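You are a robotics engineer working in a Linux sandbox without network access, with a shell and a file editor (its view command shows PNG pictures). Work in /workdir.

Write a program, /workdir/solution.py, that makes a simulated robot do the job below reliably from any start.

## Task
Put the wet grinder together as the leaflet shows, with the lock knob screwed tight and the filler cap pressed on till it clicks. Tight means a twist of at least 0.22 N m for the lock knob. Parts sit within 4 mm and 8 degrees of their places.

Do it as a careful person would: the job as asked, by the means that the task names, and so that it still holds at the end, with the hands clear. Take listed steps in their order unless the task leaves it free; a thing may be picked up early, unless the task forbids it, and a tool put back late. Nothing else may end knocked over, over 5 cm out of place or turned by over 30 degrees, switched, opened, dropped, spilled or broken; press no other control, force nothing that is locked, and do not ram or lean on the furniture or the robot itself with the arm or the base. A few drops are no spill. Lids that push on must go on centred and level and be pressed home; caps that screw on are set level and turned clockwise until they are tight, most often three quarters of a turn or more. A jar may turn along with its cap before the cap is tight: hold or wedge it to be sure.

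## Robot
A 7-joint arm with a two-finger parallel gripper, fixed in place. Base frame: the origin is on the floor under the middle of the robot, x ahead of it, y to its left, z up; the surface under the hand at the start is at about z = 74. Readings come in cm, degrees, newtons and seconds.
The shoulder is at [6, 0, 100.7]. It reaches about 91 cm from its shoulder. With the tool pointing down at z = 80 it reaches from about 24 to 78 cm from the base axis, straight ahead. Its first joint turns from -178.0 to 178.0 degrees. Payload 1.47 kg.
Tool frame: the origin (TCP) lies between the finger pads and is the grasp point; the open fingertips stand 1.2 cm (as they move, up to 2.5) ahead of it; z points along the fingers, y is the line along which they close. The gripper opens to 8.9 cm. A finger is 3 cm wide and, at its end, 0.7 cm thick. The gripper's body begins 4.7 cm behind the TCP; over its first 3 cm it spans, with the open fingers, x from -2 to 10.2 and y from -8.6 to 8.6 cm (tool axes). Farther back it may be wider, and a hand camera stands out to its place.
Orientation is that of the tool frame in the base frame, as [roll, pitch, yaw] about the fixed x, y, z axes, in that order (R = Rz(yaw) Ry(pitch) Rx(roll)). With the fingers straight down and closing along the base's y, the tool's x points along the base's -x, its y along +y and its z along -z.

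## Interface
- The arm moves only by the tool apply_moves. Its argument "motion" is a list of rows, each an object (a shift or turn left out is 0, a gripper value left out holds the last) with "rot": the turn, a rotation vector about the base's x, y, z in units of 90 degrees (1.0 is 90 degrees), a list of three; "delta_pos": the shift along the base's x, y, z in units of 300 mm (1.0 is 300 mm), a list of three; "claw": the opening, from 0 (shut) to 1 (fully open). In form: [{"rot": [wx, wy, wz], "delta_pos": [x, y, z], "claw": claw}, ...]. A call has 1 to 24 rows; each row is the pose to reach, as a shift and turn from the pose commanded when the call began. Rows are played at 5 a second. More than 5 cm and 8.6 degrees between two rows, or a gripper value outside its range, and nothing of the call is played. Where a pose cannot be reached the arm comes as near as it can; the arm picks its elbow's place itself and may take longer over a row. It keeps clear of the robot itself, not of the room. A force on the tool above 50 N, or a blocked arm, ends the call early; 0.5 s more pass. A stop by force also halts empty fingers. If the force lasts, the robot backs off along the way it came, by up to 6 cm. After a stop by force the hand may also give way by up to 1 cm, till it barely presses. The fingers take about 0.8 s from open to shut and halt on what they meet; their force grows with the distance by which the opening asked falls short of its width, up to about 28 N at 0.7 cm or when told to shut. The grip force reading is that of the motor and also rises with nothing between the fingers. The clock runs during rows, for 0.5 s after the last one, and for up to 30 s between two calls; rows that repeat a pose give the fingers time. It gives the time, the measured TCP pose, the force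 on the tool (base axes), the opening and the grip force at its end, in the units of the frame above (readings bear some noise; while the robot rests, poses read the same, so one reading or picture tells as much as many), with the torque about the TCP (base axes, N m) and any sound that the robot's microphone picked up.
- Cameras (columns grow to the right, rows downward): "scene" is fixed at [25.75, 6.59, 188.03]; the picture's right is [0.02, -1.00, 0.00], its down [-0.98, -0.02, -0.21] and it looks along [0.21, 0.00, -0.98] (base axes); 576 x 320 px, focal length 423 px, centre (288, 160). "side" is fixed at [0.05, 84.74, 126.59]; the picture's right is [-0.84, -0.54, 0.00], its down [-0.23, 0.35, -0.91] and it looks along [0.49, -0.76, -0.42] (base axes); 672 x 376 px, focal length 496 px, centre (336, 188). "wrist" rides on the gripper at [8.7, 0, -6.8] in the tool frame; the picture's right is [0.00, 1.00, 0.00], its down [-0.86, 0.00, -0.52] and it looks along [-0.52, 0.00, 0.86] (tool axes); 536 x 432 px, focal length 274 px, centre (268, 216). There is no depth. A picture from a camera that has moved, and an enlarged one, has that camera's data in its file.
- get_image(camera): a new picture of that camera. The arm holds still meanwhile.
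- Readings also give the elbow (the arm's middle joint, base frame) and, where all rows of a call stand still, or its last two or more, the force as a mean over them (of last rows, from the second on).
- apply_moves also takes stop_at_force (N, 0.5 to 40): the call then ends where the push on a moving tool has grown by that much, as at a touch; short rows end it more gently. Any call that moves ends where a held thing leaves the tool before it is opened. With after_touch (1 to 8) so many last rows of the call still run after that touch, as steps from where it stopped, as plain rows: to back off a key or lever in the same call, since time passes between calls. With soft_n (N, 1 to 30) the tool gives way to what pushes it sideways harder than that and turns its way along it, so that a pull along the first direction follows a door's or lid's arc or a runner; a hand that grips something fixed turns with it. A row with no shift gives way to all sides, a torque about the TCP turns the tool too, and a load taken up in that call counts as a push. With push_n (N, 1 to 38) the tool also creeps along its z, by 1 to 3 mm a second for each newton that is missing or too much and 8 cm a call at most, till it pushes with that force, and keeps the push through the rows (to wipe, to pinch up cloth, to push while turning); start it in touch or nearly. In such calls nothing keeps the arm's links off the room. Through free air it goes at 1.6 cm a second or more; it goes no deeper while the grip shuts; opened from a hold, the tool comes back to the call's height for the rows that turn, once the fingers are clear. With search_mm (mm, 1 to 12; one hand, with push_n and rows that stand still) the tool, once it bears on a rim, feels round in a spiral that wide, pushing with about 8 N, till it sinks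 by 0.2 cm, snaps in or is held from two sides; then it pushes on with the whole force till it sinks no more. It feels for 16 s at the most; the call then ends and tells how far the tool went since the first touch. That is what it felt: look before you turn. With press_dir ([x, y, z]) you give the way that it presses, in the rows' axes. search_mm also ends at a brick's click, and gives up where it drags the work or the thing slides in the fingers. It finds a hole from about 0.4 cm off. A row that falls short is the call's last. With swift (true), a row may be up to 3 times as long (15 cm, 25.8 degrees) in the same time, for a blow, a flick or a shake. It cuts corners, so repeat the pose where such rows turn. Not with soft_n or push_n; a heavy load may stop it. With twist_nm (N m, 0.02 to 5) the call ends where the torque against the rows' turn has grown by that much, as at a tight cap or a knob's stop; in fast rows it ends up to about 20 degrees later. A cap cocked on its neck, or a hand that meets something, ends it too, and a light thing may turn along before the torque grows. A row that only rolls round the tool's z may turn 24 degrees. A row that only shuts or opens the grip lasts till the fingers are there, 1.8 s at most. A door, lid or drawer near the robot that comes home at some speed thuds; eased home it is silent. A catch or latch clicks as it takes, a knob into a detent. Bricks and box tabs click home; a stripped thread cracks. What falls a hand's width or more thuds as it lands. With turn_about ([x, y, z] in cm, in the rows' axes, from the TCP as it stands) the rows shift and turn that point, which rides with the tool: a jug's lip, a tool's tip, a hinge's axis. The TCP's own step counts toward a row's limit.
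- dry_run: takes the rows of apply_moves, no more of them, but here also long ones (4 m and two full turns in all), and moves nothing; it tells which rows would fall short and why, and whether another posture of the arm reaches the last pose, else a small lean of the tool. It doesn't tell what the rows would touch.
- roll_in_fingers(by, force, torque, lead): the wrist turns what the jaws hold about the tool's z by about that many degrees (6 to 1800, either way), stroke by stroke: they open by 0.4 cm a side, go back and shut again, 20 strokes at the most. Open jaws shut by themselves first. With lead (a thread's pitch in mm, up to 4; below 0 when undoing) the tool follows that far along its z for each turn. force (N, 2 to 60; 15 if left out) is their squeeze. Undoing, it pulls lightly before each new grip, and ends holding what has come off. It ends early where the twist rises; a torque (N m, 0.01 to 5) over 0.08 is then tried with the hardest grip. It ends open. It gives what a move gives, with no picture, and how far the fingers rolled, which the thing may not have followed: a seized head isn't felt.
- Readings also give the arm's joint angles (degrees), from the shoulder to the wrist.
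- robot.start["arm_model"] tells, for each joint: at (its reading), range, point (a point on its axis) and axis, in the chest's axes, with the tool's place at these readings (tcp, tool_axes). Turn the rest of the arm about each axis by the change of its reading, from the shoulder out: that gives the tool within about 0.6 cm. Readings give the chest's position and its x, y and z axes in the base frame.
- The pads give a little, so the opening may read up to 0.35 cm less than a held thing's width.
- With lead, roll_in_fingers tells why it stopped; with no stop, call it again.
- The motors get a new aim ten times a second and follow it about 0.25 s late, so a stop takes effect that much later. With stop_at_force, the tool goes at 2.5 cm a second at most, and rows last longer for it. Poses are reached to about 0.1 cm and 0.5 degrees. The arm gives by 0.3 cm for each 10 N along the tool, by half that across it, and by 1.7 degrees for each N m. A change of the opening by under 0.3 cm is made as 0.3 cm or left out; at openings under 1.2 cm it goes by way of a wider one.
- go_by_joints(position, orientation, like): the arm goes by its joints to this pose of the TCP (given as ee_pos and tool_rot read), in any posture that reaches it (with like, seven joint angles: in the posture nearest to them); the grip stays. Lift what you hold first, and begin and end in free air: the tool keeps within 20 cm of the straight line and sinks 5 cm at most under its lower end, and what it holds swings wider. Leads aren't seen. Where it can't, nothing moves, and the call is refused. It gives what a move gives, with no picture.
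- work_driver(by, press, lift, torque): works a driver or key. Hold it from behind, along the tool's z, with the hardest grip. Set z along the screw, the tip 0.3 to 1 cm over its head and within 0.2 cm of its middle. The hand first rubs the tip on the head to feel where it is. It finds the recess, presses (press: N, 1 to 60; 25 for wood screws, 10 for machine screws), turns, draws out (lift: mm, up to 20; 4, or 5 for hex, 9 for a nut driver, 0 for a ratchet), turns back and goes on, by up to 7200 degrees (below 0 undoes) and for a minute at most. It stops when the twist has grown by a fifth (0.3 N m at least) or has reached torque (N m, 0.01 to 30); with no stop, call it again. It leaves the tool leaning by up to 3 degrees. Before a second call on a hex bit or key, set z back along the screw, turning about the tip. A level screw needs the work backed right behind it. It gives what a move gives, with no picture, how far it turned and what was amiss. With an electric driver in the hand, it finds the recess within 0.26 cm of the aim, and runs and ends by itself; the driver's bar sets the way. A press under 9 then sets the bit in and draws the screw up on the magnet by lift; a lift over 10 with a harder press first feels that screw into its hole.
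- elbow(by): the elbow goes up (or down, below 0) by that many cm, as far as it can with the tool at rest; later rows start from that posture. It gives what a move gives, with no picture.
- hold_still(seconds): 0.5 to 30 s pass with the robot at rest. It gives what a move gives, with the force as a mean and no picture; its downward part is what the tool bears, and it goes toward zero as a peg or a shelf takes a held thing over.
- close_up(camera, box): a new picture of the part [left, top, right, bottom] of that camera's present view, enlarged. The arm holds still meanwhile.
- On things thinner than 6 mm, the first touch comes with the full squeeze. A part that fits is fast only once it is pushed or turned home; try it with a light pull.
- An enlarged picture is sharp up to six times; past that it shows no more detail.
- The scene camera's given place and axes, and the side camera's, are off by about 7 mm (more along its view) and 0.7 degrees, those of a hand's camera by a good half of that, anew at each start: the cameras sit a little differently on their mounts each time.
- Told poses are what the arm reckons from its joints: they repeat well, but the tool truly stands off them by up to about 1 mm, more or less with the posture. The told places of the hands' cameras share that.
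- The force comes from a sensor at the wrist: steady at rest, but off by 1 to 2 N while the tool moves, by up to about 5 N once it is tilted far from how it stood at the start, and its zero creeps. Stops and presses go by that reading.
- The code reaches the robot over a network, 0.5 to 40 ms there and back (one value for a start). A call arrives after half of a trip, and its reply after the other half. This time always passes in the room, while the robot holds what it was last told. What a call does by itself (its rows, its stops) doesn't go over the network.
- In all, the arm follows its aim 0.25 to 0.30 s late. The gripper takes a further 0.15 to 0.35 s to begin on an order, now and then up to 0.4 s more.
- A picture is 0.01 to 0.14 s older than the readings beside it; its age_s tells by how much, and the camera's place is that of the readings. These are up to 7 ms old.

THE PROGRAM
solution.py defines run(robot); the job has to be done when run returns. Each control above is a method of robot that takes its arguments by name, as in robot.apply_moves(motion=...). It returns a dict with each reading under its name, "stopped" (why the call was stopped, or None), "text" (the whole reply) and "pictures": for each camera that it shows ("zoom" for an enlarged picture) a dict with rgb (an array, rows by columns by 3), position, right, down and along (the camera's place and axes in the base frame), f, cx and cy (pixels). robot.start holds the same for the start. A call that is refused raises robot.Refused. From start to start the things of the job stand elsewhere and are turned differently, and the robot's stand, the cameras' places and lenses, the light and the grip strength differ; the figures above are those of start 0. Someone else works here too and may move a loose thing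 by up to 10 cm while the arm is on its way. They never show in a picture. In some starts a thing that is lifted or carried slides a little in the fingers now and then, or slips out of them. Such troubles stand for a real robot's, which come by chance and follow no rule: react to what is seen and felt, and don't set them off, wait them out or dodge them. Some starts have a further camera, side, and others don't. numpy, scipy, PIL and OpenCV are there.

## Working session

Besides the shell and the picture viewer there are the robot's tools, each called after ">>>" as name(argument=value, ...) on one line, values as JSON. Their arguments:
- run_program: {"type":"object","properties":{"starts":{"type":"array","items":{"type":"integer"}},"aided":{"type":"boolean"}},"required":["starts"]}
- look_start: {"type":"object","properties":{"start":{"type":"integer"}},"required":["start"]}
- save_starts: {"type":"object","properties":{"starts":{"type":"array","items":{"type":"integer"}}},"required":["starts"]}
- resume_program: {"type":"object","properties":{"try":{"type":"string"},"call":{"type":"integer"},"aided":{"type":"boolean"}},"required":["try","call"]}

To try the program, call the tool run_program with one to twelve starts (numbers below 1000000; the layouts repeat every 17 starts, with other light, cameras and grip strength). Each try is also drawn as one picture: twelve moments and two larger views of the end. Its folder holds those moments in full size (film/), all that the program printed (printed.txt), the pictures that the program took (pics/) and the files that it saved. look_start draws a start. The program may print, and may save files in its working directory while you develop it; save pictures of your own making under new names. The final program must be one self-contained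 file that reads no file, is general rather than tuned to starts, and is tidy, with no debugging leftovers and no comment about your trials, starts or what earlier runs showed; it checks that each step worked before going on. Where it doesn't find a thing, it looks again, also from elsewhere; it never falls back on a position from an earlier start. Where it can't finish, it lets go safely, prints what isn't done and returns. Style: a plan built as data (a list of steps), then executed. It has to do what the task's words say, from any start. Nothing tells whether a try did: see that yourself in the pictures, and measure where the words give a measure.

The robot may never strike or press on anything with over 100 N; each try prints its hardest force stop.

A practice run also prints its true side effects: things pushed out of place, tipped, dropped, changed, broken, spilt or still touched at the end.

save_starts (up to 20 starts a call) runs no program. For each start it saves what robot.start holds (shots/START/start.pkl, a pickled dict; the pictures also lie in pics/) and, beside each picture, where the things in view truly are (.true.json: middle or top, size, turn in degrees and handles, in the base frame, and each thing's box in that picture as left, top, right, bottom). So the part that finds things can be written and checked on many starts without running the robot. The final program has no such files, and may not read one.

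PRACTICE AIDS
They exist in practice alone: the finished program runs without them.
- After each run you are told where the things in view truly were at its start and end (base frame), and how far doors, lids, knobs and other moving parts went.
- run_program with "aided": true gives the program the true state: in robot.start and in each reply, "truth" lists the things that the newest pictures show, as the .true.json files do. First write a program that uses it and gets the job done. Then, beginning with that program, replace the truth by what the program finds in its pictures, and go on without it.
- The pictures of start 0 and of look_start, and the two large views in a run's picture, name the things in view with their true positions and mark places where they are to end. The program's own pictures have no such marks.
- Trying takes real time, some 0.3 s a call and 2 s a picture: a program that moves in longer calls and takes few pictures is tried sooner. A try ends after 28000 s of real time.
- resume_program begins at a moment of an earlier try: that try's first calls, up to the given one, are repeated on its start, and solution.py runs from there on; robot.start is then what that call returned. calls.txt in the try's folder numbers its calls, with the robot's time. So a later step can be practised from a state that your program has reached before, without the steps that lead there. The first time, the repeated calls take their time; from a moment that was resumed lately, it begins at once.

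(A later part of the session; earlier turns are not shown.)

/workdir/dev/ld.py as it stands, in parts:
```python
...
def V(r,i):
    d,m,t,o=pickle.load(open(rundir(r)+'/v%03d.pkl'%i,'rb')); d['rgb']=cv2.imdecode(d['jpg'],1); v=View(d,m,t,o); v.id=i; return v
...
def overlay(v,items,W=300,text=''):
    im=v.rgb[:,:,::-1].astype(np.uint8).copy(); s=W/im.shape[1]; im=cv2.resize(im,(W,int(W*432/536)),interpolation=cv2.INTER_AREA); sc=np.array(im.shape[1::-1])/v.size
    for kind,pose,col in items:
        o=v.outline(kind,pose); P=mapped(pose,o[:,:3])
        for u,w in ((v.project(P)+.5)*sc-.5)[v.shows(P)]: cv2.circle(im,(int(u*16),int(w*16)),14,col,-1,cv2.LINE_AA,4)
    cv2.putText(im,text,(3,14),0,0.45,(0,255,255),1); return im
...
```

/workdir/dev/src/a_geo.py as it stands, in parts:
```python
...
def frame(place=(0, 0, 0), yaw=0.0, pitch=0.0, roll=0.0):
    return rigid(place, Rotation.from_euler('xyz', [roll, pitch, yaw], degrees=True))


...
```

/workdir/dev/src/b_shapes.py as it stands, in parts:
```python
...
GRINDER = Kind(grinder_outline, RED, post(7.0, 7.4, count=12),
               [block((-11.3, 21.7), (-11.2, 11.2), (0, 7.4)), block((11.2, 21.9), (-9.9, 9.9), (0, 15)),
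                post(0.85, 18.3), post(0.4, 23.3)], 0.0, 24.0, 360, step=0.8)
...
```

```bash
cd /workdir; cat dev/src/e_bench.py dev/src/f_work.py dev/src/g_run.py
```

```text
# ---------------------------------------------------------------- the bench: what stands where

@dataclass(eq=False)
class Thing:
    name: str
    kind: Kind
    pose: Optional[np.ndarray] = None       # where it was last seen
    seated: bool = False

    @property
    def place(self):
        return self.pose[:3, 3]


LARGE = (TRAY, GRINDER, DRUM, LID)
STANDING = (0.5, 0.5, 0.3, 0, 0, 4)     # the slack of a part that stands upright

# Turn of the hand, pitch, and where the spindle's tip then stands in the camera's frame.
CALIBRATION_VIEWS = [(0, 0, (0, -6, 13)), (60, -30, (-8, 0, 14)), (120, 0, (0, 0, 16)), (0, -35, (0, -8, 26)),
                     (-60, -30, (8, 0, 14)), (-120, 0, (0, 2.5, 15)), (0, 20, (0, -7, 14))]


class Bench:
    def __init__(self, robot, parts):
        self.robot, self.arm, self.table = robot, Arm(robot), TABLE
        self.tray, self.grinder, self.parts = Thing('tray', TRAY), Thing('grinder', GRINDER), parts
        self.spindle = Thing('spindle', STUD)
        self.posts, self.mistaken = [], []
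        self.load, self.held = None, None       # the part in the fingers and its pose in the tool's frame

    # Moving about.

    def heights(self, margin, without=None):
        things = [thing for thing in (self.tray, self.grinder, *self.parts)
                  if thing.pose is not None and thing not in (self.load, without)]
        solids = [mapped(thing.pose, solid) for thing in things for solid in thing.kind.solids] + self.posts
        if self.tray.pose is not None:
            solids += [mapped(self.tray.pose, solid) for solid in (TRAY_FLOOR, *LEAFLET)]
        return HeightMap(solids, margin, self.table)

    def floors(self):
        """The surfaces that a loose part can stand on."""
        solids = [mapped(self.tray.pose, TRAY_FLOOR), *(mapped(self.grinder.pose, s) for s in GRINDER.solids[:2])]
        solids += [mapped(drum.pose, DRUM.solids[1]) for drum in self.parts if drum.kind is DRUM and drum.seated]
        return HeightMap(solids, 0, self.table)

    def bulk(self):
        """Points on the hand and on what it holds, in the tool's frame."""
        points = [HAND_POINTS, finger_points(self.arm.opening, 1.0)]
        return np.vstack(points + [mapped(self.held, solid) for solid in (self.load.kind.solids if self.load else [])])

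    def travel(self, goal, speed=3.5):
        """Go up, across and down to a pose, by the lowest route that keeps clear of everything."""
        start, bulk = self.arm.tool, self.bulk()

        def ascent(pose, level):
            """The poses by which to rise from a pose to a level, drawing in where the arm is too short."""
            top = lifted(pose, max(0.0, level - pose[2, 3]))
            straight = drawn_in = top
            while not reachable(straight) and straight[2, 3] > pose[2, 3] + 0.5:
                straight = lifted(straight, -0.5)
            for _ in range(40):
                if reachable(drawn_in):
                    break
                drawn_in = shifted(drawn_in, -direction(bearing(top[:3, 3])))
            return [straight, drawn_in]

        def free(first, last):
            at, turn = blend(first, last)
            if norm((last - first)[:2, 3]) < 0.01 and turn < 0.1:
                return True
            shares = np.linspace(0, 1, int(max(distance(first, last), turn / 4)) + 2)
            return all(reachable(pose, 0.8) and room.gap(pose, bulk) > margin for pose in map(at, shares))

        for margin in (2.0, 1.0, 0.4):
            room = self.heights(margin)
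            for level in np.arange(min(start[2, 3], goal[2, 3]), 126.0, 1.5):
                route = [start, *ascent(start, level), *ascent(goal, level)[::-1], goal]
                if all(free(*leg) for leg in zip(route, route[1:])):
                    for first, last in zip(route, route[1:]):
                        if not np.allclose(first, last, atol=1e-3):
                            self.arm.move(last, speed)
                    return
        raise Trouble('there is no clear way for the hand')

    def sighting(self, point, tool, sight):
        """The tool pose, turned like this one, from which a point stands at sight in the camera's frame."""
        return shifted(tool, point - mapped(tool @ self.arm.lens, sight))

    def look_down(self, point, height, facing=None):
        """Bring the camera over a point, if possible with the picture's top or bottom toward facing."""
        room, bulk, options = self.heights(2.0), self.bulk(), []
        easy = bearing(point) + 180
        headings = [(abs(turn) / 40, easy + turn) for turn in range(-120, 121, 30)]
        headings += [] if facing is None else [(-6, facing), (-6, facing + 180)]
        for (cost, heading), pitch, rise, back in product(headings, (-18, -28), (0, 4, 8, 14), (0, 5, 10, 20)):
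            eye = point + (height + rise) * UP - back * direction(bearing(point))
            options.append((cost + rise + 1.5 * back - pitch / 10, self.sighting(eye, hand(eye, heading, pitch), 0 * UP)))
        for _, tool in sorted(options, key=lambda option: option[0]):
            if comfortable(tool) and room.gap(tool, bulk) > 2.0:
                return self.travel(tool)
        raise Trouble('there is no place to look from')

    # Finding things.

    def candidates(self, view, kind, around, span):
        """The likeliest (merit, pose) pairs for a thing of this kind in a view."""
        places, found = grid(around, span, kind.step), []
        places[:, 2] = kind.height + (self.table if kind in LARGE else self.floors().under(places))
        turns = [frame(yaw=a) for a in np.arange(0, kind.period or 1, 4 if kind in LARGE else 8)]
        slack = (1, 1, 0.01, 0, 0, 5 * bool(kind.period)) if kind in LARGE else STANDING
        for _, pose in search(view, kind, turns, places, kind.step, count=4):
            for start in [pose, pose @ frame(yaw=180)] if kind is STONE else [pose]:
                fitted, quality, _ = fit([view], kind, start, slack, 1.5 * kind.step)
                found.append((quality * likeness(view, kind, fitted), fitted))
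        return found

    def identify(self, view, things, around, span):
        """Give each of these things the best free match that the view has; gives those that got none."""
        offers = [(merit, pose, kind) for kind in dict.fromkeys(thing.kind for thing in things)
                  for merit, pose in self.candidates(view, kind, around, span) if merit > 0.2]
        missing = list(things)
        for _, pose, kind in sorted(offers, key=lambda offer: -offer[0]):
            taken = [part.pose for part in self.parts if part.pose is not None and part not in missing]
            taken += [place for other, place in self.mistaken if other is kind]
            thing = next((thing for thing in missing if thing.kind is kind), None)
            if thing and (kind in (TRAY, GRINDER) or all(distance(pose, other) > 1.8 for other in taken)):
                thing.pose = pose
                missing.remove(thing)
        return missing

    def find(self, things, lookouts):
        """Look down from one place after another till all these things are found."""
        for point, height, radius, facing in lookouts:
            self.look_down(point, height, facing)
            things = self.identify(self.arm.look(point, radius), things, point, 1.3 * radius)
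            if not things:
                return
        raise Trouble('not found: ' + ', '.join(thing.name for thing in things))

    def survey(self):
        """Take up an easy posture, find everything, and learn how the camera sits on the hand."""
        view = View(self.robot.get_image(camera='scene')['pictures']['scene'])
        foot = SHOULDER * (1, 1, 0) + self.table * UP
        shown = [offer for kind in (GRINDER, TRAY) for offer in sorted(
            self.candidates(view, kind, foot, 75), key=lambda offer: -offer[0])[:1] if offer[0] > 0.1]
        angle = bearing(shown[0][1][:3, 3]) if shown else 0.0
        self.arm.unwind(hand(SHOULDER + 36 * direction(angle) + 16 * UP, angle + 180, -15))
        large = [self.tray, self.grinder] + [part for part in self.parts if part.kind in LARGE]
        self.find(large, [(foot + 44 * direction(angle + a), 50, 45, None) for a in (0, 25, -20, 50)])
        if self.tray.pose[:3, 0] @ direction(bearing(self.tray.place)) < 0:
            self.tray.pose = self.tray.pose @ frame(yaw=180)
        self.calibrate()
        self.find([part for part in self.parts if part not in large], self.lookouts())
        self.posts = [mapped(part.pose, WIPER_POST) for part in self.parts if part.kind is WIPER]

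    def lookouts(self):
        """Places from which to look for a small part: over the tray, then round about it."""
        spots = [(-9, 0), (10, 0), (0, -18), (-14, 14), (12, 14), (-16, -12), (12, -14)]
        return [(self.tray.place, 34, 19, yaw_of(self.tray.pose) + 90)] + [
            (mapped(self.tray.pose, (x, y, 0)), 27, 20, None) for x, y in spots]

    def calibrate(self):
        """Look at the spindle's tip from all sides: that tells its place and the camera's mount."""
        arm = self.arm
        for _ in range(3):
            tip, views, seeds = self.grinder.pose @ frame(STUD.height * UP), [], []
            for turn, pitch, sight in CALIBRATION_VIEWS:
                tool = hand(0 * UP, bearing(tip[:3, 3]) + 180 + turn, pitch)
                tools = [self.sighting(tip[:3, 3], tool, np.multiply(sight, near)) for near in (1, 0.92, 0.84)]
                for tool in list(filter(comfortable, tools))[:1]:
                    self.travel(tool)
                    view = arm.look(tip[:3, 3], STUD.size)
                    seed, quality = refind(view, STUD, tip, 1.2, (0.3, 0.3, 0.1, 0, 0, 0))
                    if quality > 0.6:
                        views, seeds = views + [view], seeds + [seed]
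            if len(views) >= 5:
                tip, quality, mount = fit(views, STUD, tip, (1, 1, 1, 0, 0, 0), 0.15, (0.4,) * 3 + (0.5,) * 3, seeds)
                if quality > 0.4:
                    arm.mount, self.table = arm.mount @ mount, tip[2, 3] - STUD.height
                    self.spindle.pose, self.grinder.pose = tip, tip @ frame(-STUD.height * UP)
                    return
            self.find([self.grinder], [(self.grinder.place, 45, 30, None)])
        raise Trouble('the spindle could not be measured')

    def track(self, view, around):
        """Notice loose parts that are no longer where they were; gives those not found again."""
        astray = []
        for part in self.parts:
            if not part.seated and part.pose is not None and view.shows(part.place[None])[0]:
                pose, quality = refind(view, part.kind, part.pose, 0.5, STANDING)
                if quality * likeness(view, part.kind, pose) < 0.12:
                    astray.append(part)
        return self.identify(view, astray, around, 22) if astray else []

    def locate(self, part):
        """Measure a loose part from straight above; gives the close picture of it."""
        for _ in range(6):
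            above = part.place
            self.look_down(above, 19)
            if part in self.track(self.arm.look(), above):
                self.find([part], [(above, 36, 28, None)] + self.lookouts())
            if norm(part.place - above) > 2.5:
                continue
            view = self.arm.look(part.place, part.kind.size)
            starts = [part.pose, part.pose @ frame(yaw=180)] if part.kind is STONE else [part.pose]
            fits = [refind(view, part.kind, start, 0.8, STANDING, 6) for start in starts]
            pose, quality = max(fits, key=lambda found: found[1] * likeness(view, part.kind, found[0]))
            if quality > 0.55:
                part.pose = pose
                return view
            self.mistaken.append((part.kind, part.pose))
            self.find([part], self.lookouts())
        raise Trouble('it could not be measured')


# ---------------------------------------------------------------- the plan

@dataclass(frozen=True)
class Step:
    part: str
    kind: Kind
    guide: str                  # the thing from which the seat is measured
    seats: tuple                # poses of the part in the guide's frame; any free one will do
    entry: float                # the part first meets the others this far above its seat
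    home: str = 'lower'         # how it is brought home


def on_axis(height, yaw=0.0):
    return (frame(height * UP, yaw),)


def either_side(angle, radius, height):
    return tuple(frame(yaw=a) @ frame((radius, 0, height)) for a in (angle, angle + 180))


PLAN = [
    Step('drive ring', RING, 'spindle', on_axis(-14.7), 15.9),
    Step('drum', DRUM, 'spindle', on_axis(-6.3), 14.7),
    Step('nylon washer', WASHER, 'spindle', on_axis(-5.8), 6.3),
    Step('roller holder', HOLDER, 'spindle', on_axis(-4.9, 2.0), 10.8),
    Step('first stone', STONE, 'roller holder', either_side(90, 5.75, -4.1), 6.2),
    Step('second stone', STONE, 'roller holder', either_side(90, 5.75, -4.1), 6.2),
    Step('first wiper', WIPER, 'roller holder', either_side(0, 3.6, -1.0), 3.9),
    Step('second wiper', WIPER, 'roller holder', either_side(0, 3.6, -1.0), 3.9),
    Step('pressure plate', PLATE, 'spindle', on_axis(-3.2), 4.9),
    Step('spring', SPRING, 'spindle', on_axis(-1.4), 3.2),
    Step('lock knob', KNOB, 'spindle', on_axis(1.66), 0.7, 'screw'),
    Step('lid', LID, 'lock knob', on_axis(2.35), 1.5),
    Step('filler cap', CAP, 'lid', on_axis(0.3), 1.1, 'snap'),
]

TIGHT = 0.32            # N m
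THREAD_LEAD = 0.125
IN_HAND = (0.3, 0.3, 0.3, 3, 3, 2)


# ---------------------------------------------------------------- doing a step

class Fitter:
    def __init__(self, robot):
        self.things = {step.part: Thing(step.part, step.kind) for step in PLAN}
        self.bench = Bench(robot, list(self.things.values()))
        self.arm, self.things['spindle'] = self.bench.arm, self.bench.spindle
        self.as_seen = None     # how the camera saw the held part when the fingers had just shut

    def next_part(self, step):
        """Of two like parts, the one nearer the grinder goes first, while its choice of seats is free."""
        part = self.things[step.part]
        twin = min((other for other in self.bench.parts if other.kind is part.kind and not other.seated),
                   key=lambda other: distance(other.pose, self.bench.grinder.pose))
        part.pose, twin.pose = twin.pose, part.pose
        return part

    def choose(self, step, part):
        """The handiest grip: the turn by which the part is taken, the tool in its frame, and its seat."""
        bench, kind, guide = self.bench, step.kind, self.things[step.guide].pose
        tight, roomy = bench.heights(0.15, part), bench.heights(0.5, part)
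        fingers = np.vstack([finger_points(kind.width + more, 0.35) for more in (0, kind.gap)])

        def cost(tool, rise):
            if not (comfortable(tool) and reachable(lifted(tool, rise))):
                return np.inf
            if tight.gap(tool, fingers) < 0.05 or roomy.gap(tool, HAND_POINTS) < 0.2:
                return np.inf
            return abs(wrist_turn(tool)) / 100 + 1.5 * (roomy.gap(tool, fingers) < 0.05)

        seats = [seat for seat in step.seats if not any(
            other.seated and other.kind is kind and distance(other.pose, guide @ seat) < 2 for other in bench.parts)]
        seats, options = [seat @ turn for seat in seats for turn in kind.alike()], []
        for grip in kind.grips:
            tool = kind.tool(grip)
            taking, turn = min(((cost(part.pose @ turn @ tool, grip.depth + 3.5), turn) for turn in kind.alike()),
                               key=lambda option: option[0])
            placing, seat = min(((cost(guide @ seat @ tool, step.entry + 2.5), seat) for seat in seats),
                                key=lambda option: option[0])
            options.append((taking + placing + abs(grip.pitch) / 5, turn, grip, seat))
        total, *choice = min(options, key=lambda option: option[0])
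        if total == np.inf:
            raise Trouble('there is no room to grip it')
        return choice

    def pick(self, part, grip, top_view):
        bench, arm, kind, tool = self.bench, self.arm, part.kind, part.kind.tool(grip)
        above = grip.depth + (3.8 if kind is STONE else 0.0)
        arm.grip(kind.width + kind.gap)
        bench.travel(lifted(part.pose @ tool, above + 3.0))
        pose, quality, _ = fit([top_view, arm.look(part.place, kind.size)], kind, part.pose, STANDING, 0.25)
        if quality < 0.45 or distance(pose, part.pose) > 0.6:
            raise Trouble('it is not where it was')
        part.pose, goal = pose, pose @ tool
        arm.creep(lifted(goal, above + 1.2), 0.6)
        arm.settle(lifted(goal, above + 0.4))
        if arm.creep(goal, 0.3, force=5) and distance(arm.tool, goal) > 0.3:
            raise Trouble('the fingers met something on the way down')
        arm.grip(0)
        if abs(arm.opening - kind.width) > 0.35:
            raise Trouble('the fingers did not close on it')
        off = inv(arm.tool) @ goal
        bench.load, arm.holding = part, True
        bench.held = nudge([off[0, 3], 0, off[2, 3], 0, turn_between(np.eye(4), off)[1], 0]) @ inv(tool)
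        self.as_seen = self.see_held(bench.held)

    def see_held(self, expected, span=0.0):
        """Where the camera sees the held part in the tool's frame, or None."""
        arm, kind = self.arm, self.bench.load.kind
        tool = arm.tool
        pose = tool @ expected
        view = arm.look(pose[:3, 3], kind.size + span)
        fits = [fit([view], kind, pose, IN_HAND, 0.12)[:2]]
        if span:
            turns = [tool @ frame(pitch=a) @ expected for a in range(-18, 19, 3)]
            places = grid(pose[:3, 3], span, 0.08, tool[:3, [0, 2]].T)
            for _, start in search(view, kind, [shifted(t, -t[:3, 3]) for t in turns], places, 0.1, coloured=False):
                fits.append(fit([view], kind, start, IN_HAND, 0.12)[:2])
        merits = [quality * likeness(view, kind, pose) for pose, quality in fits]
        pose, quality = fits[-1] if merits[-1] > 1.2 * merits[0] else fits[0]
        return inv(tool) @ pose if quality > 0.4 else None

    def check_hold(self):
        """Allow for any slide of the part between the fingers."""
        bench = self.bench
        before = bench.held if self.as_seen is None else self.as_seen
        now = self.see_held(before, 1.2)
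        if now is not None and (distance(now, before) > 0.1 or norm(turn_between(before, now)) > 2.5):
            bench.held, self.as_seen = now @ inv(before) @ bench.held, now

    def sight(self, guide, tool):
        """Measure the guide afresh, with the hand turned as it will be at the seat."""
        bench, room, bulk = self.bench, self.bench.heights(2.0), self.bench.bulk()
        for far in range(13, 32):
            lookout = bench.sighting(guide.place, tool, (0, -0.44 * far, 0.9 * far))
            if comfortable(lookout) and room.gap(lookout, bulk) > 2.0:
                bench.travel(lookout)
                pose, quality = refind(self.arm.look(guide.place, guide.kind.size), guide.kind, guide.pose,
                                       0.6, (0.3, 0.3, 0.01, 0, 0, 4 * (guide.kind is HOLDER)), 6)
                if quality < 0.5:
                    raise Trouble(f'the {guide.name} is not where it was')
                guide.pose = pose
                return

    def lower(self, goal):
        """Go down till the part is home, feeling for the way where it catches."""
        arm = self.arm
        for _ in range(4):
            arm.creep(lifted(goal, -0.1), 0.2, force=4)
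            if arm.tool[2, 3] - goal[2, 3] > 0.2:
                arm.feel(9)
            if arm.tool[2, 3] - goal[2, 3] < 0.2:
                return True
            goal = lifted(arm.tool, goal[2, 3] - arm.tool[2, 3])
        return False

    def screw(self, goal):
        """Set the knob on the thread and turn it, stroke by stroke, till it is tight."""
        arm, knob = self.arm, self.bench.load
        arm.creep(lifted(goal, -0.2), 0.12, force=3)
        if arm.tool[2, 3] - goal[2, 3] > 0.25:
            return False
        place = (goal @ self.bench.held)[:3, 3]
        self.release(knob, goal @ self.bench.held)
        grip = frame(place, bearing(place) + 180 + 122) @ KNOB.tool(KNOB.grips[0])
        arm.move(lifted(grip, 3.0))
        arm.creep(lifted(grip, 0.8), 0.5)
        arm.settle(grip)
        for _ in range(16):
            arm.grip(0)
            stopped = arm.roll(-245, 15.5, THREAD_LEAD * 245 / 360, twist_nm=TIGHT)
            arm.grip(KNOB.width + KNOB.gap)
            if stopped:
                knob.pose = lifted(knob.pose, -0.8)
                return True
            arm.roll(245, 20)
        raise Trouble('the knob does not get tight')

    def snap(self, goal):
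        """Press the cap till it clicks."""
        self.arm.sounds = ''
        self.arm.creep(lifted(goal, -0.6), 0.12, force=12)
        return 'snap' in self.arm.sounds

    def release(self, part, pose):
        self.arm.grip(part.kind.width + part.kind.gap)
        self.bench.load, part.pose = None, pose
        self.withdraw(3.0)

    def withdraw(self, height):
        if self.arm.creep(lifted(self.arm.tool, height), 0.5, force=8):
            raise Trouble('the fingers caught on something')

    def inspect(self, part):
        pose, quality = refind(self.arm.look(part.place, part.kind.size + 0.5), part.kind, part.pose,
                               0.5, (0.1, 0.1, 0.4, 1, 1, 4), 30 if part.kind is KNOB else 3)
        if quality < 0.4 or distance(pose, part.pose) > 0.35:
            raise Trouble('it does not sit in its place')
        part.seated = True

    def install(self, step):
        bench, arm, guide = self.bench, self.arm, self.things[step.guide]
        part = self.next_part(step)
        top_view = bench.locate(part)
        turn, grip, seat = self.choose(step, part)
        part.pose = part.pose @ turn
        self.pick(part, grip, top_view)
        speed = 2.0 if step.kind in (DRUM, STONE, LID) else 3.0
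        arm.move(lifted(arm.tool, 2.5), 0.6)
        if step.kind not in (DRUM, LID):
            self.sight(guide, guide.pose @ seat @ inv(bench.held))
        for _ in range(3):
            bench.travel(lifted(guide.pose @ seat @ inv(bench.held), step.entry + 2.5), speed)
            self.check_hold()
            goal = guide.pose @ seat @ inv(bench.held)
            arm.move(lifted(goal, step.entry + 1.3), 1.0)
            arm.settle(lifted(goal, step.entry + 0.4))
            if getattr(self, step.home)(goal):
                break
            arm.creep(lifted(arm.tool, goal[2, 3] + step.entry + 2.5 - arm.tool[2, 3]), 0.4)
        else:
            raise Trouble('it does not go on')
        if bench.load:
            self.release(part, guide.pose @ seat)
        arm.move(lifted(arm.tool, grip.depth + 2.0 + 3.8 * (step.kind is STONE)))
        self.inspect(part)


def run(robot):
    fitter = Fitter(robot)
    fitter.bench.survey()
    for step in PLAN:
        for attempt in range(3):
            try:
                fitter.install(step)
                break
            except Trouble as trouble:
                print(f'{step.part}: {trouble}')
                if fitter.bench.load or 'not where' not in str(trouble): return
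        else: return
    print('done')
```

```bash
cd /workdir; cat dev/dbg.py dev/build.py dev/ld.py dev/ov.py dev/merit.py; cat runs/030_start0/log.txt | head -80; ls runs/030_start0
```

```text
import pickle, time, traceback
np.set_printoptions(precision=2, suppress=True, linewidth=220)
LOG=open('log.txt','w',buffering=1); COUNT=[0]; TRUTH={}
def log(*a): print(*a,file=LOG)
_vinit=View.__init__
def _init(self,picture,mount=np.eye(4),tool=None,opening=0.0):
    _vinit(self,picture,mount,tool,opening); COUNT[0]+=1; self.id=COUNT[0]
    d={k:v for k,v in picture.items() if k!='rgb'}; d['jpg']=cv2.imencode('.jpg',picture['rgb'],[1,95])[1]
    pickle.dump((d,mount,tool,opening),open('v%03d.pkl'%self.id,'wb'))
View.__init__=_init
NAMES={id(v):k for k,v in list(globals().items()) if isinstance(v,Kind)}
FITS=open('fits.pkl','wb')
def show(p): return '%s y%.1f t%.1f'%(p[:3,3],yaw_of(p),np.degrees(np.arccos(min(1,abs(p[2,2])))))
_fit=fit
def fit(views,kind,pose,*a,**k):
    r=_fit(views,kind,pose,*a,**k); n=NAMES.get(id(kind),'?')
    log('   fit',n,[v.id for v in views],show(r[0]),'d',(r[0]-pose)[:3,3],'q%.2f'%r[1])
    pickle.dump((n,[v.id for v in views],pose,r),FITS); FITS.flush()
    return r
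_call=Arm.call; NCALL=[0]
def call(self,control,**k):
    NCALL[0]+=1
    try: return _call(self,control,**k)
    finally:
        r=self.state; extra=[l for l in r['text'].split('\n') if not l.startswith(('time_s','ee_pos','tool_rot','force:','moment','width','grasp_f','joint','elbow','chest'))]
        log('  ',r['time_s'],control[:5],len(k.get('motion',[])),{a:b for a,b in k.items() if a not in('motion','like','position','orientation')} or '',r['ee_pos'],r['tool_rot'],'F',r['force'],'M',r['moment'],'w',r['width'],r['grasp_force'],'J',np.round(r['joint angles']).astype(int)[[2,4,6]],' '.join(extra)[:200])
Arm.call=call
def traced(cls,name):
    f=getattr(cls,name)
    def g(self,*a,**k):
        log('>',name,*[getattr(x,'part',None) or getattr(x,'name','') for x in a if isinstance(x,(Step,Thing))],'calls',NCALL[0],'views',COUNT[0])
        try: r=f(self,*a,**k)
        except Trouble as e: log('!',name,e); raise
        if name=='choose': log('  chose',yaw_of(r[0]).round(),r[1],yaw_of(r[2]).round())
        if name in('pick','check_hold'):
            b=self.bench
            log('  HELD',b.load.name,name,b.held[:3,3],'seen-held',None if self.as_seen is None else ((self.as_seen-b.held)[:3,3],turn_between(b.held,self.as_seen)))
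        if name=='see_held' and r is not None and len(a)>1: log('  SLIDE',self.bench.load.name,(r-a[0])[:3,3],turn_between(a[0],r))
        if name=='calibrate': log('  mount',self.arm.mount[:3,3],turn_between(np.eye(4),self.arm.mount),self.spindle.place)
        return r
    setattr(cls,name,g)
for n in 'install choose pick check_hold see_held sight lower screw snap release inspect'.split(): traced(Fitter,n)
for n in 'survey calibrate locate find'.split(): traced(Bench,n)
_run=run
def run(robot):
    try: _run(robot)
    except Exception: traceback.print_exc(file=LOG); print(traceback.format_exc()[-400:])
import sys,glob
src=''.join(open(f).read() for f in sorted(glob.glob('/workdir/dev/src/?_*.py')))
src=src.rstrip('\n')+'\n'
open('/workdir/dev/core.py','w').write(src)
for extra in sys.argv[1:]: src+='\n\n'+open('/workdir/dev/'+extra).read()
open('/workdir/solution.py','w').write(src)
import sys,glob,pickle,os
sys.path.insert(0,'/workdir/dev')
from core import *
import core
np.set_printoptions(precision=2, suppress=True, linewidth=220)
def rundir(r): return r if os.path.isdir(str(r)) else glob.glob('/workdir/runs/%03d_*'%int(r))[0]
def V(r,i):
    d,m,t,o=pickle.load(open(rundir(r)+'/v%03d.pkl'%i,'rb')); d['rgb']=cv2.imdecode(d['jpg'],1); v=View(d,m,t,o); v.id=i; return v
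def fits(r):
    f=open(rundir(r)+'/fits.pkl','rb'); L=[]
    while True:
        try: L.append(pickle.load(f))
        except EOFError: return L
def overlay(v,items,W=300,text=''):
    im=v.rgb[:,:,::-1].astype(np.uint8).copy(); s=W/im.shape[1]; im=cv2.resize(im,(W,int(W*432/536)),interpolation=cv2.INTER_AREA); sc=np.array(im.shape[1::-1])/v.size
    for kind,pose,col in items:
        o=v.outline(kind,pose); P=mapped(pose,o[:,:3])
        for u,w in ((v.project(P)+.5)*sc-.5)[v.shows(P)]: cv2.circle(im,(int(u*16),int(w*16)),14,col,-1,cv2.LINE_AA,4)
    cv2.putText(im,text,(3,14),0,0.45,(0,255,255),1); return im
def sheet(l,n=6,out='/workdir/dev/m1.png'):
    while len(l)%n: l.append(np.zeros_like(l[0]))
    cv2.imwrite(out,np.vstack([np.hstack(l[i:i+n]) for i in range(0,len(l),n)]))
def show(p): return '%s y%.1f t%.1f'%(p[:3,3],yaw_of(p),np.degrees(np.arccos(min(1,abs(p[2,2])))))
from ld import *
r=sys.argv[1]; n=int(sys.argv[2]); W=int(sys.argv[3]); ids=[]
for a in sys.argv[4:]:
    a=a.split('-'); ids+=list(range(int(a[0]),int(a[-1])+1))
F=fits(r); l=[]
for i in ids:
    try: v=V(r,i)
    except FileNotFoundError: continue
    f=[x for x in F if i in x[1] and len(x[1])<3]
    l.append(overlay(v,[(getattr(core,x[0]),x[3][0],(0,255,0) if x[3][1]>.5 else (255,0,255)) for x in f if x[0]!='?'],W,'%d '%i+' '.join('%s %.2f'%(x[0][:5],x[3][1]) for x in f[:2])))
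sheet(l,n)
from ld import *
import json,collections
N={'wet grinder':'GRINDER','drive ring':'RING','grinder drum':'DRUM','nylon washer':'WASHER','roller holder':'HOLDER','roller stone':'STONE','batter wiper':'WIPER','pressure plate':'PLATE','steel spring':'SPRING','drum lid':'LID','lock knob':'KNOB','filler cap':'CAP','teal tray':'TRAY'}
def truth(s):
    T={}
    for f in glob.glob('/workdir/shots/%d/pics/*.true.json'%(s%17)):
        for t in json.load(open(f))['things']:
            if t['name'] in N: T[(t['name'],tuple(t['centre']))]=t
    R=collections.defaultdict(list)
    for t in T.values():
        k=N[t['name']]; c=np.array(t['centre']); a=t['yaw']
        if k=='GRINDER': a+=90; c=c-4.9*direction(a)
        if k=='STONE': c=c+.65*direction(a)
        if k=='WIPER': a+=90; c=c-2.42*direction(a)
        R[k].append((c,a))
    return R
if __name__=='__main__':
  out=collections.defaultdict(lambda:([],[]))
  for r in sys.argv[1:]:
    s=int(rundir(r).split('start')[1]); T=truth(s)
    for n,ids,p0,(p,q,m) in fits(r):
        if n in T and len(ids)==1:
            v=V(r,ids[0]); l=likeness(v,getattr(core,n),p); ok=any(norm((p[:3,3]-c)[:2])<1.5 for c,a in T[n])
            out[n][not ok].append((round(q*l,2),round(q,2),round(float(l),2)))
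  for n,(a,b) in out.items(): print(n,'TRUE',[tuple(map(float,x)) for x in sorted(set(a))[:4]],'FALSE',[tuple(map(float,x)) for x in sorted(set(b))[::-1][:3]])
> survey calls 0 views 0
   fit GRINDER [1] [46.08 10.9  74.  ] y178.9 t0.0 d [ 0.08 -0.3  -0.  ] q0.63
   fit GRINDER [1] [60.44 11.34 74.  ] y3.8 t0.0 d [ 0.04  0.14 -0.  ] q0.52
   fit TRAY [1] [ 51.53 -14.91  74.  ] y-0.4 t0.0 d [ 0.73 -0.51  0.  ] q1.00
   fit TRAY [1] [ 65.81 -15.    74.  ] y-0.3 t0.0 d [-0.19 -0.6   0.  ] q0.66
   fit TRAY [1] [ 35.52 -11.96  74.  ] y166.8 t0.0 d [-0.08  0.04 -0.  ] q0.25
   4.6 go_by 0  [40.72, 9.51, 116.65] [-179.9, -14.8, 15.1] F [0.0, -0.2, -0.1] M [0.02, 0.0, 0.0] w 8.89 0.0 J [0 0 0] 
> find calls 1 views 1
   6.0 apply 4  [42.63, 9.84, 114.95] [179.9, -18.2, 15.2] F [-0.3, -0.1, -0.1] M [0.02, -0.06, 0.01] w 8.89 0.0 J [0 0 0] 
   fit TRAY [2] [ 50.88 -15.09  74.  ] y-1.0 t0.0 d [ 0.02 -0.25  0.  ] q0.88
   fit TRAY [2] [ 64.12 -15.33  74.  ] y179.1 t0.0 d [-1.13  0.32  0.  ] q0.61
   fit TRAY [2] [ 36.91 -11.66  74.  ] y175.1 t0.0 d [ 0.45 -0.01  0.  ] q0.37
   fit GRINDER [2] [45.66 10.2  74.01] y-177.0 t0.0 d [0.4  0.25 0.01] q0.70
   fit GRINDER [2] [61.61  7.75 74.  ] y88.8 t0.0 d [ 0.35  0.2  -0.  ] q0.44
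   fit DRUM [2] [39.69 37.51 82.4 ] y0.0 t0.0 d [-0.02 -0.04 -0.  ] q0.83
   fit DRUM [2] [ 58.07 -16.68  82.4 ] y0.0 t0.0 d [-0.14  0.02  0.  ] q0.56
   fit DRUM [2] [43.06 10.08 82.4 ] y0.0 t0.0 d [0.11 0.03 0.  ] q0.46
   fit DRUM [2] [ 51.24 -10.29  82.4 ] y0.0 t0.0 d [ 0.04 -0.09  0.  ] q0.32
   fit LID [2] [ 50.92 -15.8   81.8 ] y0.0 t0.0 d [-0.03 -0.1   0.  ] q0.49
   fit LID [2] [26.13 16.81 81.8 ] y0.0 t0.0 d [-0.07  0.01 -0.  ] q0.43
   fit LID [2] [25.9  -0.57 81.8 ] y0.0 t0.0 d [-0.05 -0.12 -0.  ] q0.36
   fit LID [2] [51.35 -9.67 81.8 ] y0.0 t0.0 d [-0.1   0.03  0.  ] q0.33
   10.8 apply 9  [34.96, 24.5, 114.85] [179.9, -18.1, 40.2] F [-0.1, -0.1, -0.2] M [0.03, -0.02, 0.0] w 8.89 0.0 J [10  7 -6] 
   fit LID [3] [ 49.73 -13.96  81.8 ] y0.0 t0.0 d [-0.12  0.13 -0.  ] q0.48
   fit LID [3] [50.63 -9.64 81.8 ] y0.0 t0.0 d [ 0.04 -0.05  0.  ] q0.35
   fit LID [3] [24.14  7.96 81.8 ] y0.0 t0.0 d [0.04 0.05 0.  ] q0.23
   fit LID [3] [ 9.3  25.22 81.8 ] y0.0 t0.0 d [-0.05  0.06 -0.  ] q0.27
   15.1 apply 14  [43.72, -3.18, 114.85] [-179.9, -17.8, -4.9] F [0.0, 0.0, 0.0] M [-0.01, -0.01, 0.0] w 8.89 0.0 J [-6 -4  4] 
   fit LID [4] [ 51.21 -17.84  81.8 ] y0.0 t0.0 d [-0.13  0.07 -0.  ] q0.44
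   fit LID [4] [26.47 11.52 81.8 ] y0.0 t0.0 d [-0.13 -0.07  0.  ] q0.39
   fit LID [4] [26.32  6.1  81.8 ] y0.0 t0.0 d [-0.03  0.02  0.  ] q0.30
   fit LID [4] [ 51.53 -10.1   81.8 ] y0.0 t0.0 d [-0.06  0.07 -0.  ] q0.47
   20.5 apply 20  [21.96, 34.39, 114.91] [179.8, -17.9, 65.2] F [-0.1, -0.1, -0.2] M [0.01, -0.03, 0.0] w 8.89 0.1 J [ 18  14 -12] 
   fit LID [5] [63.62 36.68 81.8 ] y0.0 t0.0 d [ 0.18 -0.02 -0.  ] q0.74
   fit LID [5] [-25.53  30.74  81.8 ] y0.0 t0.0 d [ 0.03  0.04 -0.  ] q0.45
   fit LID [5] [18.57 59.53 81.8 ] y0.0 t0.0 d [-0.13  0.08 -0.  ] q0.17
   fit LID [5] [10.41 34.21 81.8 ] y0.0 t0.0 d [-0.04 -0.23  0.  ] q0.35
> calibrate calls 5 views 5
   25.2 apply 15  [38.93, 8.41, 104.75] [-179.6, -0.3, 14.7] F [-0.2, 0.2, 0.0] M [-0.03, -0.03, 0.0] w 8.89 0.1 J [ 1  1 -1] 
   fit STUD [6] [45.05 10.38 97.31] y-177.0 t0.0 d [-0.   -0.02  0.  ] q0.79
   29.4 apply 18  [52.42, 4.46, 101.15] [179.7, -29.9, 74.6] F [-0.4, 0.2, -0.1] M [-0.01, -0.06, -0.04] w 8.89 0.1 J [-34  29 -93] 
   fit STUD [7] [44.75 10.17 97.3 ] y-177.0 t0.0 d [-0.01 -0.02 -0.  ] q0.56
   33.6 apply 18  [45.87, 10.04, 104.16] [-179.9, 0.2, 134.4] F [-0.2, 0.1, 0.0] M [-0.01, -0.04, 0.0] w 8.89 0.1 J [ -20   -5 -116] 
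   fit STUD [8] [44.36 10.05 97.3 ] y-177.0 t0.0 d [-0.09  0.05 -0.  ] q1.00
   38.4 apply 21  [47.3, 14.22, 102.61] [-180.0, -15.0, 44.2] F [-0.2, 0.1, -0.1] M [-0.01, -0.05, -0.01] w 8.89 0.0 J [-12   4 -29] 
   43.1 apply 21  [48.71, 18.43, 101.14] [-179.8, -29.8, -45.4] F [-0.3, -0.1, -0.1] M [0.0, -0.07, 0.02] w 8.89 0.1 J [ 27 -30  93] 
   fit STUD [9] [44.38 10.44 97.32] y-177.0 t0.0 d [-0.08 -0.06  0.01] q1.00
   47.4 apply 18  [45.25, 8.95, 102.02] [179.6, -0.5, -105.6] F [-0.3, 0.3, -0.2] M [-0.04, -0.05, 0.0] w 8.89 0.1 J [ 14   3 116] 
   fit STUD [10] [44.61 10.37 97.31] y-177.0 t0.0 d [-0.05 -0.03  0.01] q1.00
   51.0 apply 15  [43.63, 9.09, 105.03] [180.0, 9.7, -45.7] F [-0.3, 0.3, -0.2] M [-0.04, -0.06, 0.0] w 8.89 0.1 J [ 4  9 52] 
   54.5 apply 15  [41.91, 9.16, 108.12] [-179.7, 20.4, 14.6] F [-0.3, 0.3, -0.2] M [-0.04, -0.04, 0.01] w 8.89 0.0 J [4 0 0] 
   fit STUD [11] [44.27 10.36 97.32] y-177.0 t0.0 d [-0.19 -0.04  0.01] q1.00
   fit STUD [6, 8, 9, 10, 11] [44.4  10.25 97.34] y-177.0 t0.0 d [-1.26  0.05  0.04] q1.00
  mount [ 0.2  -0.05  0.05] [ 0.18 -0.13 -0.32] [44.4  10.25 97.34]
> find calls 13 views 11
   58.2 apply 15  [46.42, 0.05, 103.51] [179.8, 1.2, -38.5] F [-0.2, 0.3, -0.2] M [-0.04, -0.03, 0.0] w 8.89 0.0 J [ 0  1 38] 
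   61.7 apply 15  [50.92, -8.95, 98.81] [-179.9, -18.0, -90.9] F [-0.2, 0.2, -0.1] M [-0.03, -0.04, 0.01] w 8.89 0.0 J [  6 -20  96] 
   fit RING [12] [60.43 -9.44 75.78] y0.0 t0.0 d [-0.05  0.05  0.18] q0.99
   fit RING [12] [ 60.5  -20.69  75.59] y0.0 t0.0 d [ 0.03  0.01 -0.02] q0.15
   fit RING [12] [ 68.28 -10.58  75.49] y-0.0 t0.0 d [ 0.2   0.11 -0.11] q0.32
   fit RING [12] [ 41.84 -15.47  75.78] y-0.0 t0.0 d [-0.04  0.02  0.17] q0.26
   fit WASHER [12] [ 60.33 -20.92  75.57] y0.0 t0.0 d [ 0.05 -0.02 -0.13] q1.00
   fit WASHER [12] [ 60.   -15.65  75.57] y-0.1 t0.0 d [ 0.12  0.04 -0.13] q0.45
   fit WASHER [12] [ 52.12 -19.96  75.77] y-0.0 t0.0 d [ 0.04 -0.06  0.07] q0.57
   fit WASHER [12] [ 51.33 -10.12  75.7 ] y0.0 t0.0 d [-0.15 -0.03 -0.01] q0.15
   fit HOLDER [12] [ 51.44 -10.83  80.41] y-0.8 t0.0 d [-0.04  0.06  0.11] q0.96
   fit HOLDER [12] [ 51.25 -14.1   80.25] y89.1 t0.0 d [-0.03 -0.   -0.06] q0.40
   fit HOLDER [12] [ 54.86 -10.8   80.35] y174.3 t0.0 d [-0.02  0.1   0.04] q0.21
   fit HOLDER [12] [ 58.88 -20.14  80.38] y160.9 t0.0 d [ 0.   -0.05  0.07] q0.21
   fit STONE [12] [53.53 -9.56 78.13] y-91.7 t0.0 d [-0.05  0.13 -0.12] q0.50
   fit STONE [12] [53.5  -9.45 77.92] y90.2 t0.0 d [-0.08  0.24 -0.33] q0.32
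   fit STONE [12] [ 36.86 -19.37  78.48] y-89.9 t0.0 d [ 0.08 -0.07  0.23] q0.62
   fit STONE [12] [ 36.93 -19.34  78.59] y90.2 t0.0 d [ 0.15 -0.05  0.34] q0.64
   fit STONE [12] [ 36.49 -10.19  78.26] y-90.1 t0.0 d [0.01 0.1  0.01] q0.82
   fit STONE [12] [ 36.49 -10.19  78.26] y89.9 t0.0 d [0.01 0.1  0.01] q0.60
   fit STONE [12] [49.44 -9.64 78.44] y-94.0 t0.0 d [-0.24  0.06  0.19] q0.36
   fit STONE [12] [49.43 -9.6  78.5 ] y88.9 t0.0 d [-0.25  0.09  0.24] q0.39
   fit WIPER [12] [ 43.4  -15.5   81.04] y-90.9 t0.0 d [0.02 0.04 0.04] q1.00
   fit WIPER [12] [43.46 -7.51 80.95] y-90.9 t0.0 d [ 0.08  0.09 -0.05] q1.00
   fit WIPER [12] [ 43.58 -20.59  80.97] y94.7 t0.0 d [-0.09 -0.09 -0.03] q0.39
calls.txt
film
film.png
fits.pkl
log.txt
pics
printed.txt
solution.py
v001.pkl
v002.pkl
v003.pkl
v004.pkl
v005.pkl
v006.pkl
v007.pkl
v008.pkl
v009.pkl
v010.pkl
v011.pkl
v012.pkl
v013.pkl
v014.pkl
v015.pkl
v016.pkl
v017.pkl
v018.pkl
v019.pkl
```

View /workdir/start0/pics/000_scene.png

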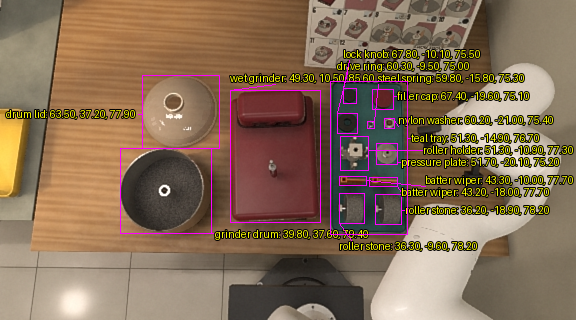

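View /workdir/start0/pics/000_side.png

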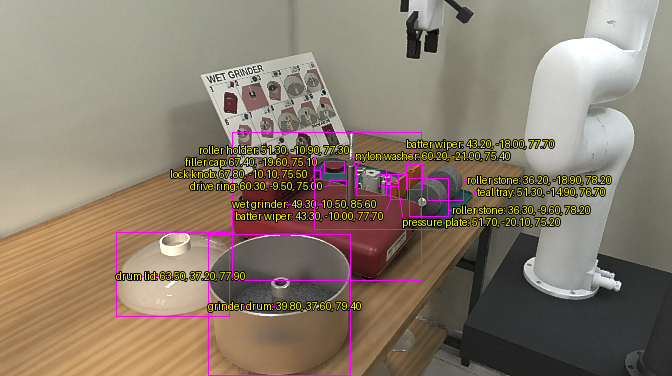

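```bash
cd /workdir/dev; cat > t2.py <<'E'
from ld import *
v=V(30,2)
g=frame((44.4,10.25,74),3)
im=overlay(v,[(GRINDER,g,(0,255,0))],1000)
cv2.imwrite('m1.png',im)
E
python t2.py; sed -n 80,200p ../runs/030_start0/log.txt | cut -c1-230 | grep -v "   fit" | head -60
```

```text
   73.0 apply 14  [36.33, -12.62, 91.9] [179.9, -18.2, -22.7] F [-0.1, 0.2, -0.1] M [-0.02, -0.04, -0.01] w 8.89 0.1 J [-22 -24  18] 
> install drive ring calls 16 views 13
> locate drive ring calls 16 views 13
   77.8 apply 10  [54.45, -8.44, 85.68] [-179.9, -17.9, -9.7] F [-0.3, 0.1, -0.2] M [-0.02, -0.07, -0.01] w 8.89 0.1 J [-27   7  -5] 
> choose drive ring drive ring calls 17 views 15
  chose 135.0 Grip(depth=0.55, pitch=38, offset=0.75, heading=0.0) 15.0
> pick drive ring calls 17 views 15
   79.7 apply 2  [54.44, -8.45, 85.69] [-179.9, -18.0, -9.7] F [-0.3, 0.2, -0.1] M [-0.03, -0.06, -0.01] w 6.41 0.1 J [-27   7  -5] mean force: [-0.27, 0.16, -0.2]
   84.1 apply 19  [60.96, -10.06, 83.99] [179.8, 37.9, -45.1] F [-0.4, 0.5, 0.0] M [-0.06, -0.05, 0.0] w 6.41 0.1 J [-18  30  21] 
   85.4 apply 4  [60.95, -10.02, 81.03] [-179.8, 38.2, -44.8] F [-0.4, 0.4, -0.1] M [-0.05, -0.04, 0.0] w 6.41 0.1 J [-18  30  20] 
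   86.8 apply 4  [60.97, -10.05, 79.02] [179.8, 37.8, -45.1] F [-0.3, 0.6, 0.1] M [-0.07, -0.04, 0.02] w 6.41 0.2 J [-18  30  19] 
   87.7 apply 2  [60.98, -10.02, 78.56] [-179.7, 38.2, -44.8] F [-0.3, 0.4, 0.0] M [-0.04, -0.03, 0.01] w 6.41 0.0 J [-18  30  19] 
   88.7 apply 2  [61.01, -10.03, 78.27] [179.8, 37.8, -45.1] F [-0.5, 0.5, 0.0] M [-0.06, -0.06, 0.0] w 6.41 0.0 J [-18  30  19] 
   90.0 apply 4 {'stop_at_force': 5} [60.95, -9.99, 77.23] [-179.7, 38.1, -44.8] F [-0.3, 0.4, 0.1] M [-0.06, -0.05, 0.01] w 6.41 0.1 J [-17  30  18] 
   92.1 apply 2  [60.94, -10.03, 77.24] [-179.8, 38.1, -44.9] F [-0.3, 0.6, 0.2] M [-0.08, -0.05, 0.02] w 5.33 27.4 J [-17  30  19] mean force: [-0.27, 0.45, 0.19]
> see_held calls 25 views 16
  HELD drive ring pick [0.41 0.   1.75] seen-held (array([-0.01, -0.04,  0.  ]), array([ 0.13, -0.29, -0.1 ]))
   94.3 apply 8  [60.93, -10.04, 79.73] [-179.8, 38.1, -44.8] F [-0.3, 0.4, -0.5] M [-0.04, -0.03, 0.0] w 5.33 28.7 J [-17  30  19] 
> sight spindle calls 26 views 17
   95.6 apply 4  [60.93, -9.97, 85.75] [-179.8, 38.2, -44.9] F [-0.3, 0.3, -0.5] M [-0.03, -0.02, 0.0] w 5.33 27.7 J [-17  29  22] 
   99.4 apply 16  [42.46, 9.54, 106.75] [179.7, 38.0, 17.7] F [-0.3, 0.4, -0.4] M [-0.04, -0.03, 0.04] w 5.33 28.0 J [-10   0  -4] 
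   100.8 apply 4  [45.24, 10.49, 102.66] [-179.7, 38.1, 18.0] F [-0.3, 0.3, -0.3] M [-0.03, -0.04, 0.05] w 5.33 28.2 J [-10   1  -4] 
> check_hold calls 29 views 18
> see_held calls 29 views 18
  SLIDE drive ring [-0.05  0.09  0.05] [-0.14  0.03  0.11]
  HELD drive ring check_hold [0.36 0.09 1.81] seen-held (array([-0.01, -0.04,  0.  ]), array([ 0.13, -0.29, -0.1 ]))
   102.5 apply 4  [45.13, 10.57, 101.55] [-179.7, 38.1, 18.5] F [-0.3, 0.2, -0.2] M [-0.02, -0.04, 0.03] w 5.33 27.8 J [-9  0 -5] 
   103.6 apply 3  [45.23, 10.67, 100.84] [-179.8, 38.2, 18.1] F [-0.2, 0.3, -0.2] M [-0.04, -0.04, 0.03] w 5.33 27.5 J [-9  1 -4] 
   104.5 apply 2  [45.17, 10.66, 100.69] [-179.8, 38.1, 18.1] F [-0.3, 0.4, -0.3] M [-0.05, -0.04, 0.05] w 5.33 27.3 J [-9  1 -4] 
> lower calls 32 views 19
   109.9 apply 24 {'stop_at_force': 4} [45.15, 10.63, 95.89] [-179.8, 38.2, 18.1] F [-0.1, 0.3, -0.1] M [-0.03, -0.03, 0.04] w 5.33 27.6 J [-9  1 -4] 
   115.2 apply 24 {'stop_at_force': 4} [45.13, 10.53, 91.07] [-179.8, 38.2, 18.1] F [-0.2, 0.4, -0.2] M [-0.04, -0.03, 0.04] w 5.33 27.4 J [-9  1 -4] 
   119.1 apply 24 {'stop_at_force': 4} [45.14, 10.57, 88.08] [-179.8, 38.1, 18.1] F [-2.0, -0.2, 3.3] M [0.05, -0.44, 0.01] w 5.33 27.7 J [-8  1 -4] stopped in row 17: the force on the tool changed by as much as was asked; the com
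   134.2 apply 2 {'push_n': 9, 'search_mm': 3, 'press_dir': [0, 0, -1]} [45.3, 10.66, 86.53] [179.0, 30.0, 18.2] F [-0.5, 0.2, 0.3] M [-0.03, -0.08, 0.03] w 5.15 23.1 J [-8  0 -3] mean force: [-0.55, 0.1, 7.22] the tool went since
   135.0 apply 12 {'stop_at_force': 4} [45.31, 10.67, 86.5] [179.0, 29.9, 18.1] F [-2.0, 0.1, 0.3] M [-0.03, -0.14, 0.04] w 5.15 23.1 J [-8  0 -3] stopped in row 1: the force on the tool changed by as much as was asked; the comman
   152.3 apply 2 {'push_n': 9, 'search_mm': 3, 'press_dir': [0, 0, -1]} [45.49, 10.83, 86.15] [177.0, 27.6, 14.9] F [-11.7, -3.5, 18.0] M [0.21, -1.03, -0.02] w 5.11 24.4 J [-7  0  0] mean force: [-0.87, 0.22, 7.28] the tool went 
   152.9 apply 10 {'stop_at_force': 4} [45.47, 10.88, 86.05] [177.0, 27.2, 14.9] F [-1.2, -0.4, 4.3] M [0.1, -0.47, -0.01] w 5.11 22.2 J [-7  0  0] stopped in row 1: the force on the tool changed by as much as was asked; the comma
   170.1 apply 2 {'push_n': 9, 'search_mm': 3, 'press_dir': [0, 0, -1]} [46.12, 10.84, 85.91] [177.9, 26.2, 12.9] F [0.4, -2.4, 5.1] M [0.27, -0.05, -0.08] w 1.69 28.2 J [-7  1  1] mean force: [0.4, 0.55, 7.45] the tool went since
   170.8 apply 9 {'stop_at_force': 4} [46.13, 10.85, 85.91] [177.8, 26.2, 13.1] F [2.4, -0.8, -1.5] M [0.28, -0.16, -0.01] w 1.69 27.9 J [-7  1  1] stopped in row 1: the force on the tool changed by as much as was asked; the comma
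   187.7 apply 2 {'push_n': 9, 'search_mm': 3, 'press_dir': [0, 0, -1]} [45.98, 10.85, 86.7] [177.8, 30.1, 13.4] F [-1.5, -2.7, 6.0] M [1.35, -2.73, 0.55] w 1.69 27.7 J [-6  1  1] mean force: [-0.22, 0.15, 7.41] the tool went sinc
   193.1 apply 24  [45.47, 10.69, 95.19] [177.3, 35.0, 12.2] F [3.2, 1.1, -22.8] M [0.53, -0.3, 0.07] w 0.79 27.2 J [-6  0  2] 
   195.8 apply 16  [45.6, 10.75, 100.77] [176.2, 35.2, 11.5] F [-0.4, 0.3, 0.0] M [-0.04, -0.04, 0.03] w 0.0 21.5 J [-5  0  2] stopped in row 13: the held thing left the tool; the commanded pose is now the measured one
! install it slipped out of the fingers
```

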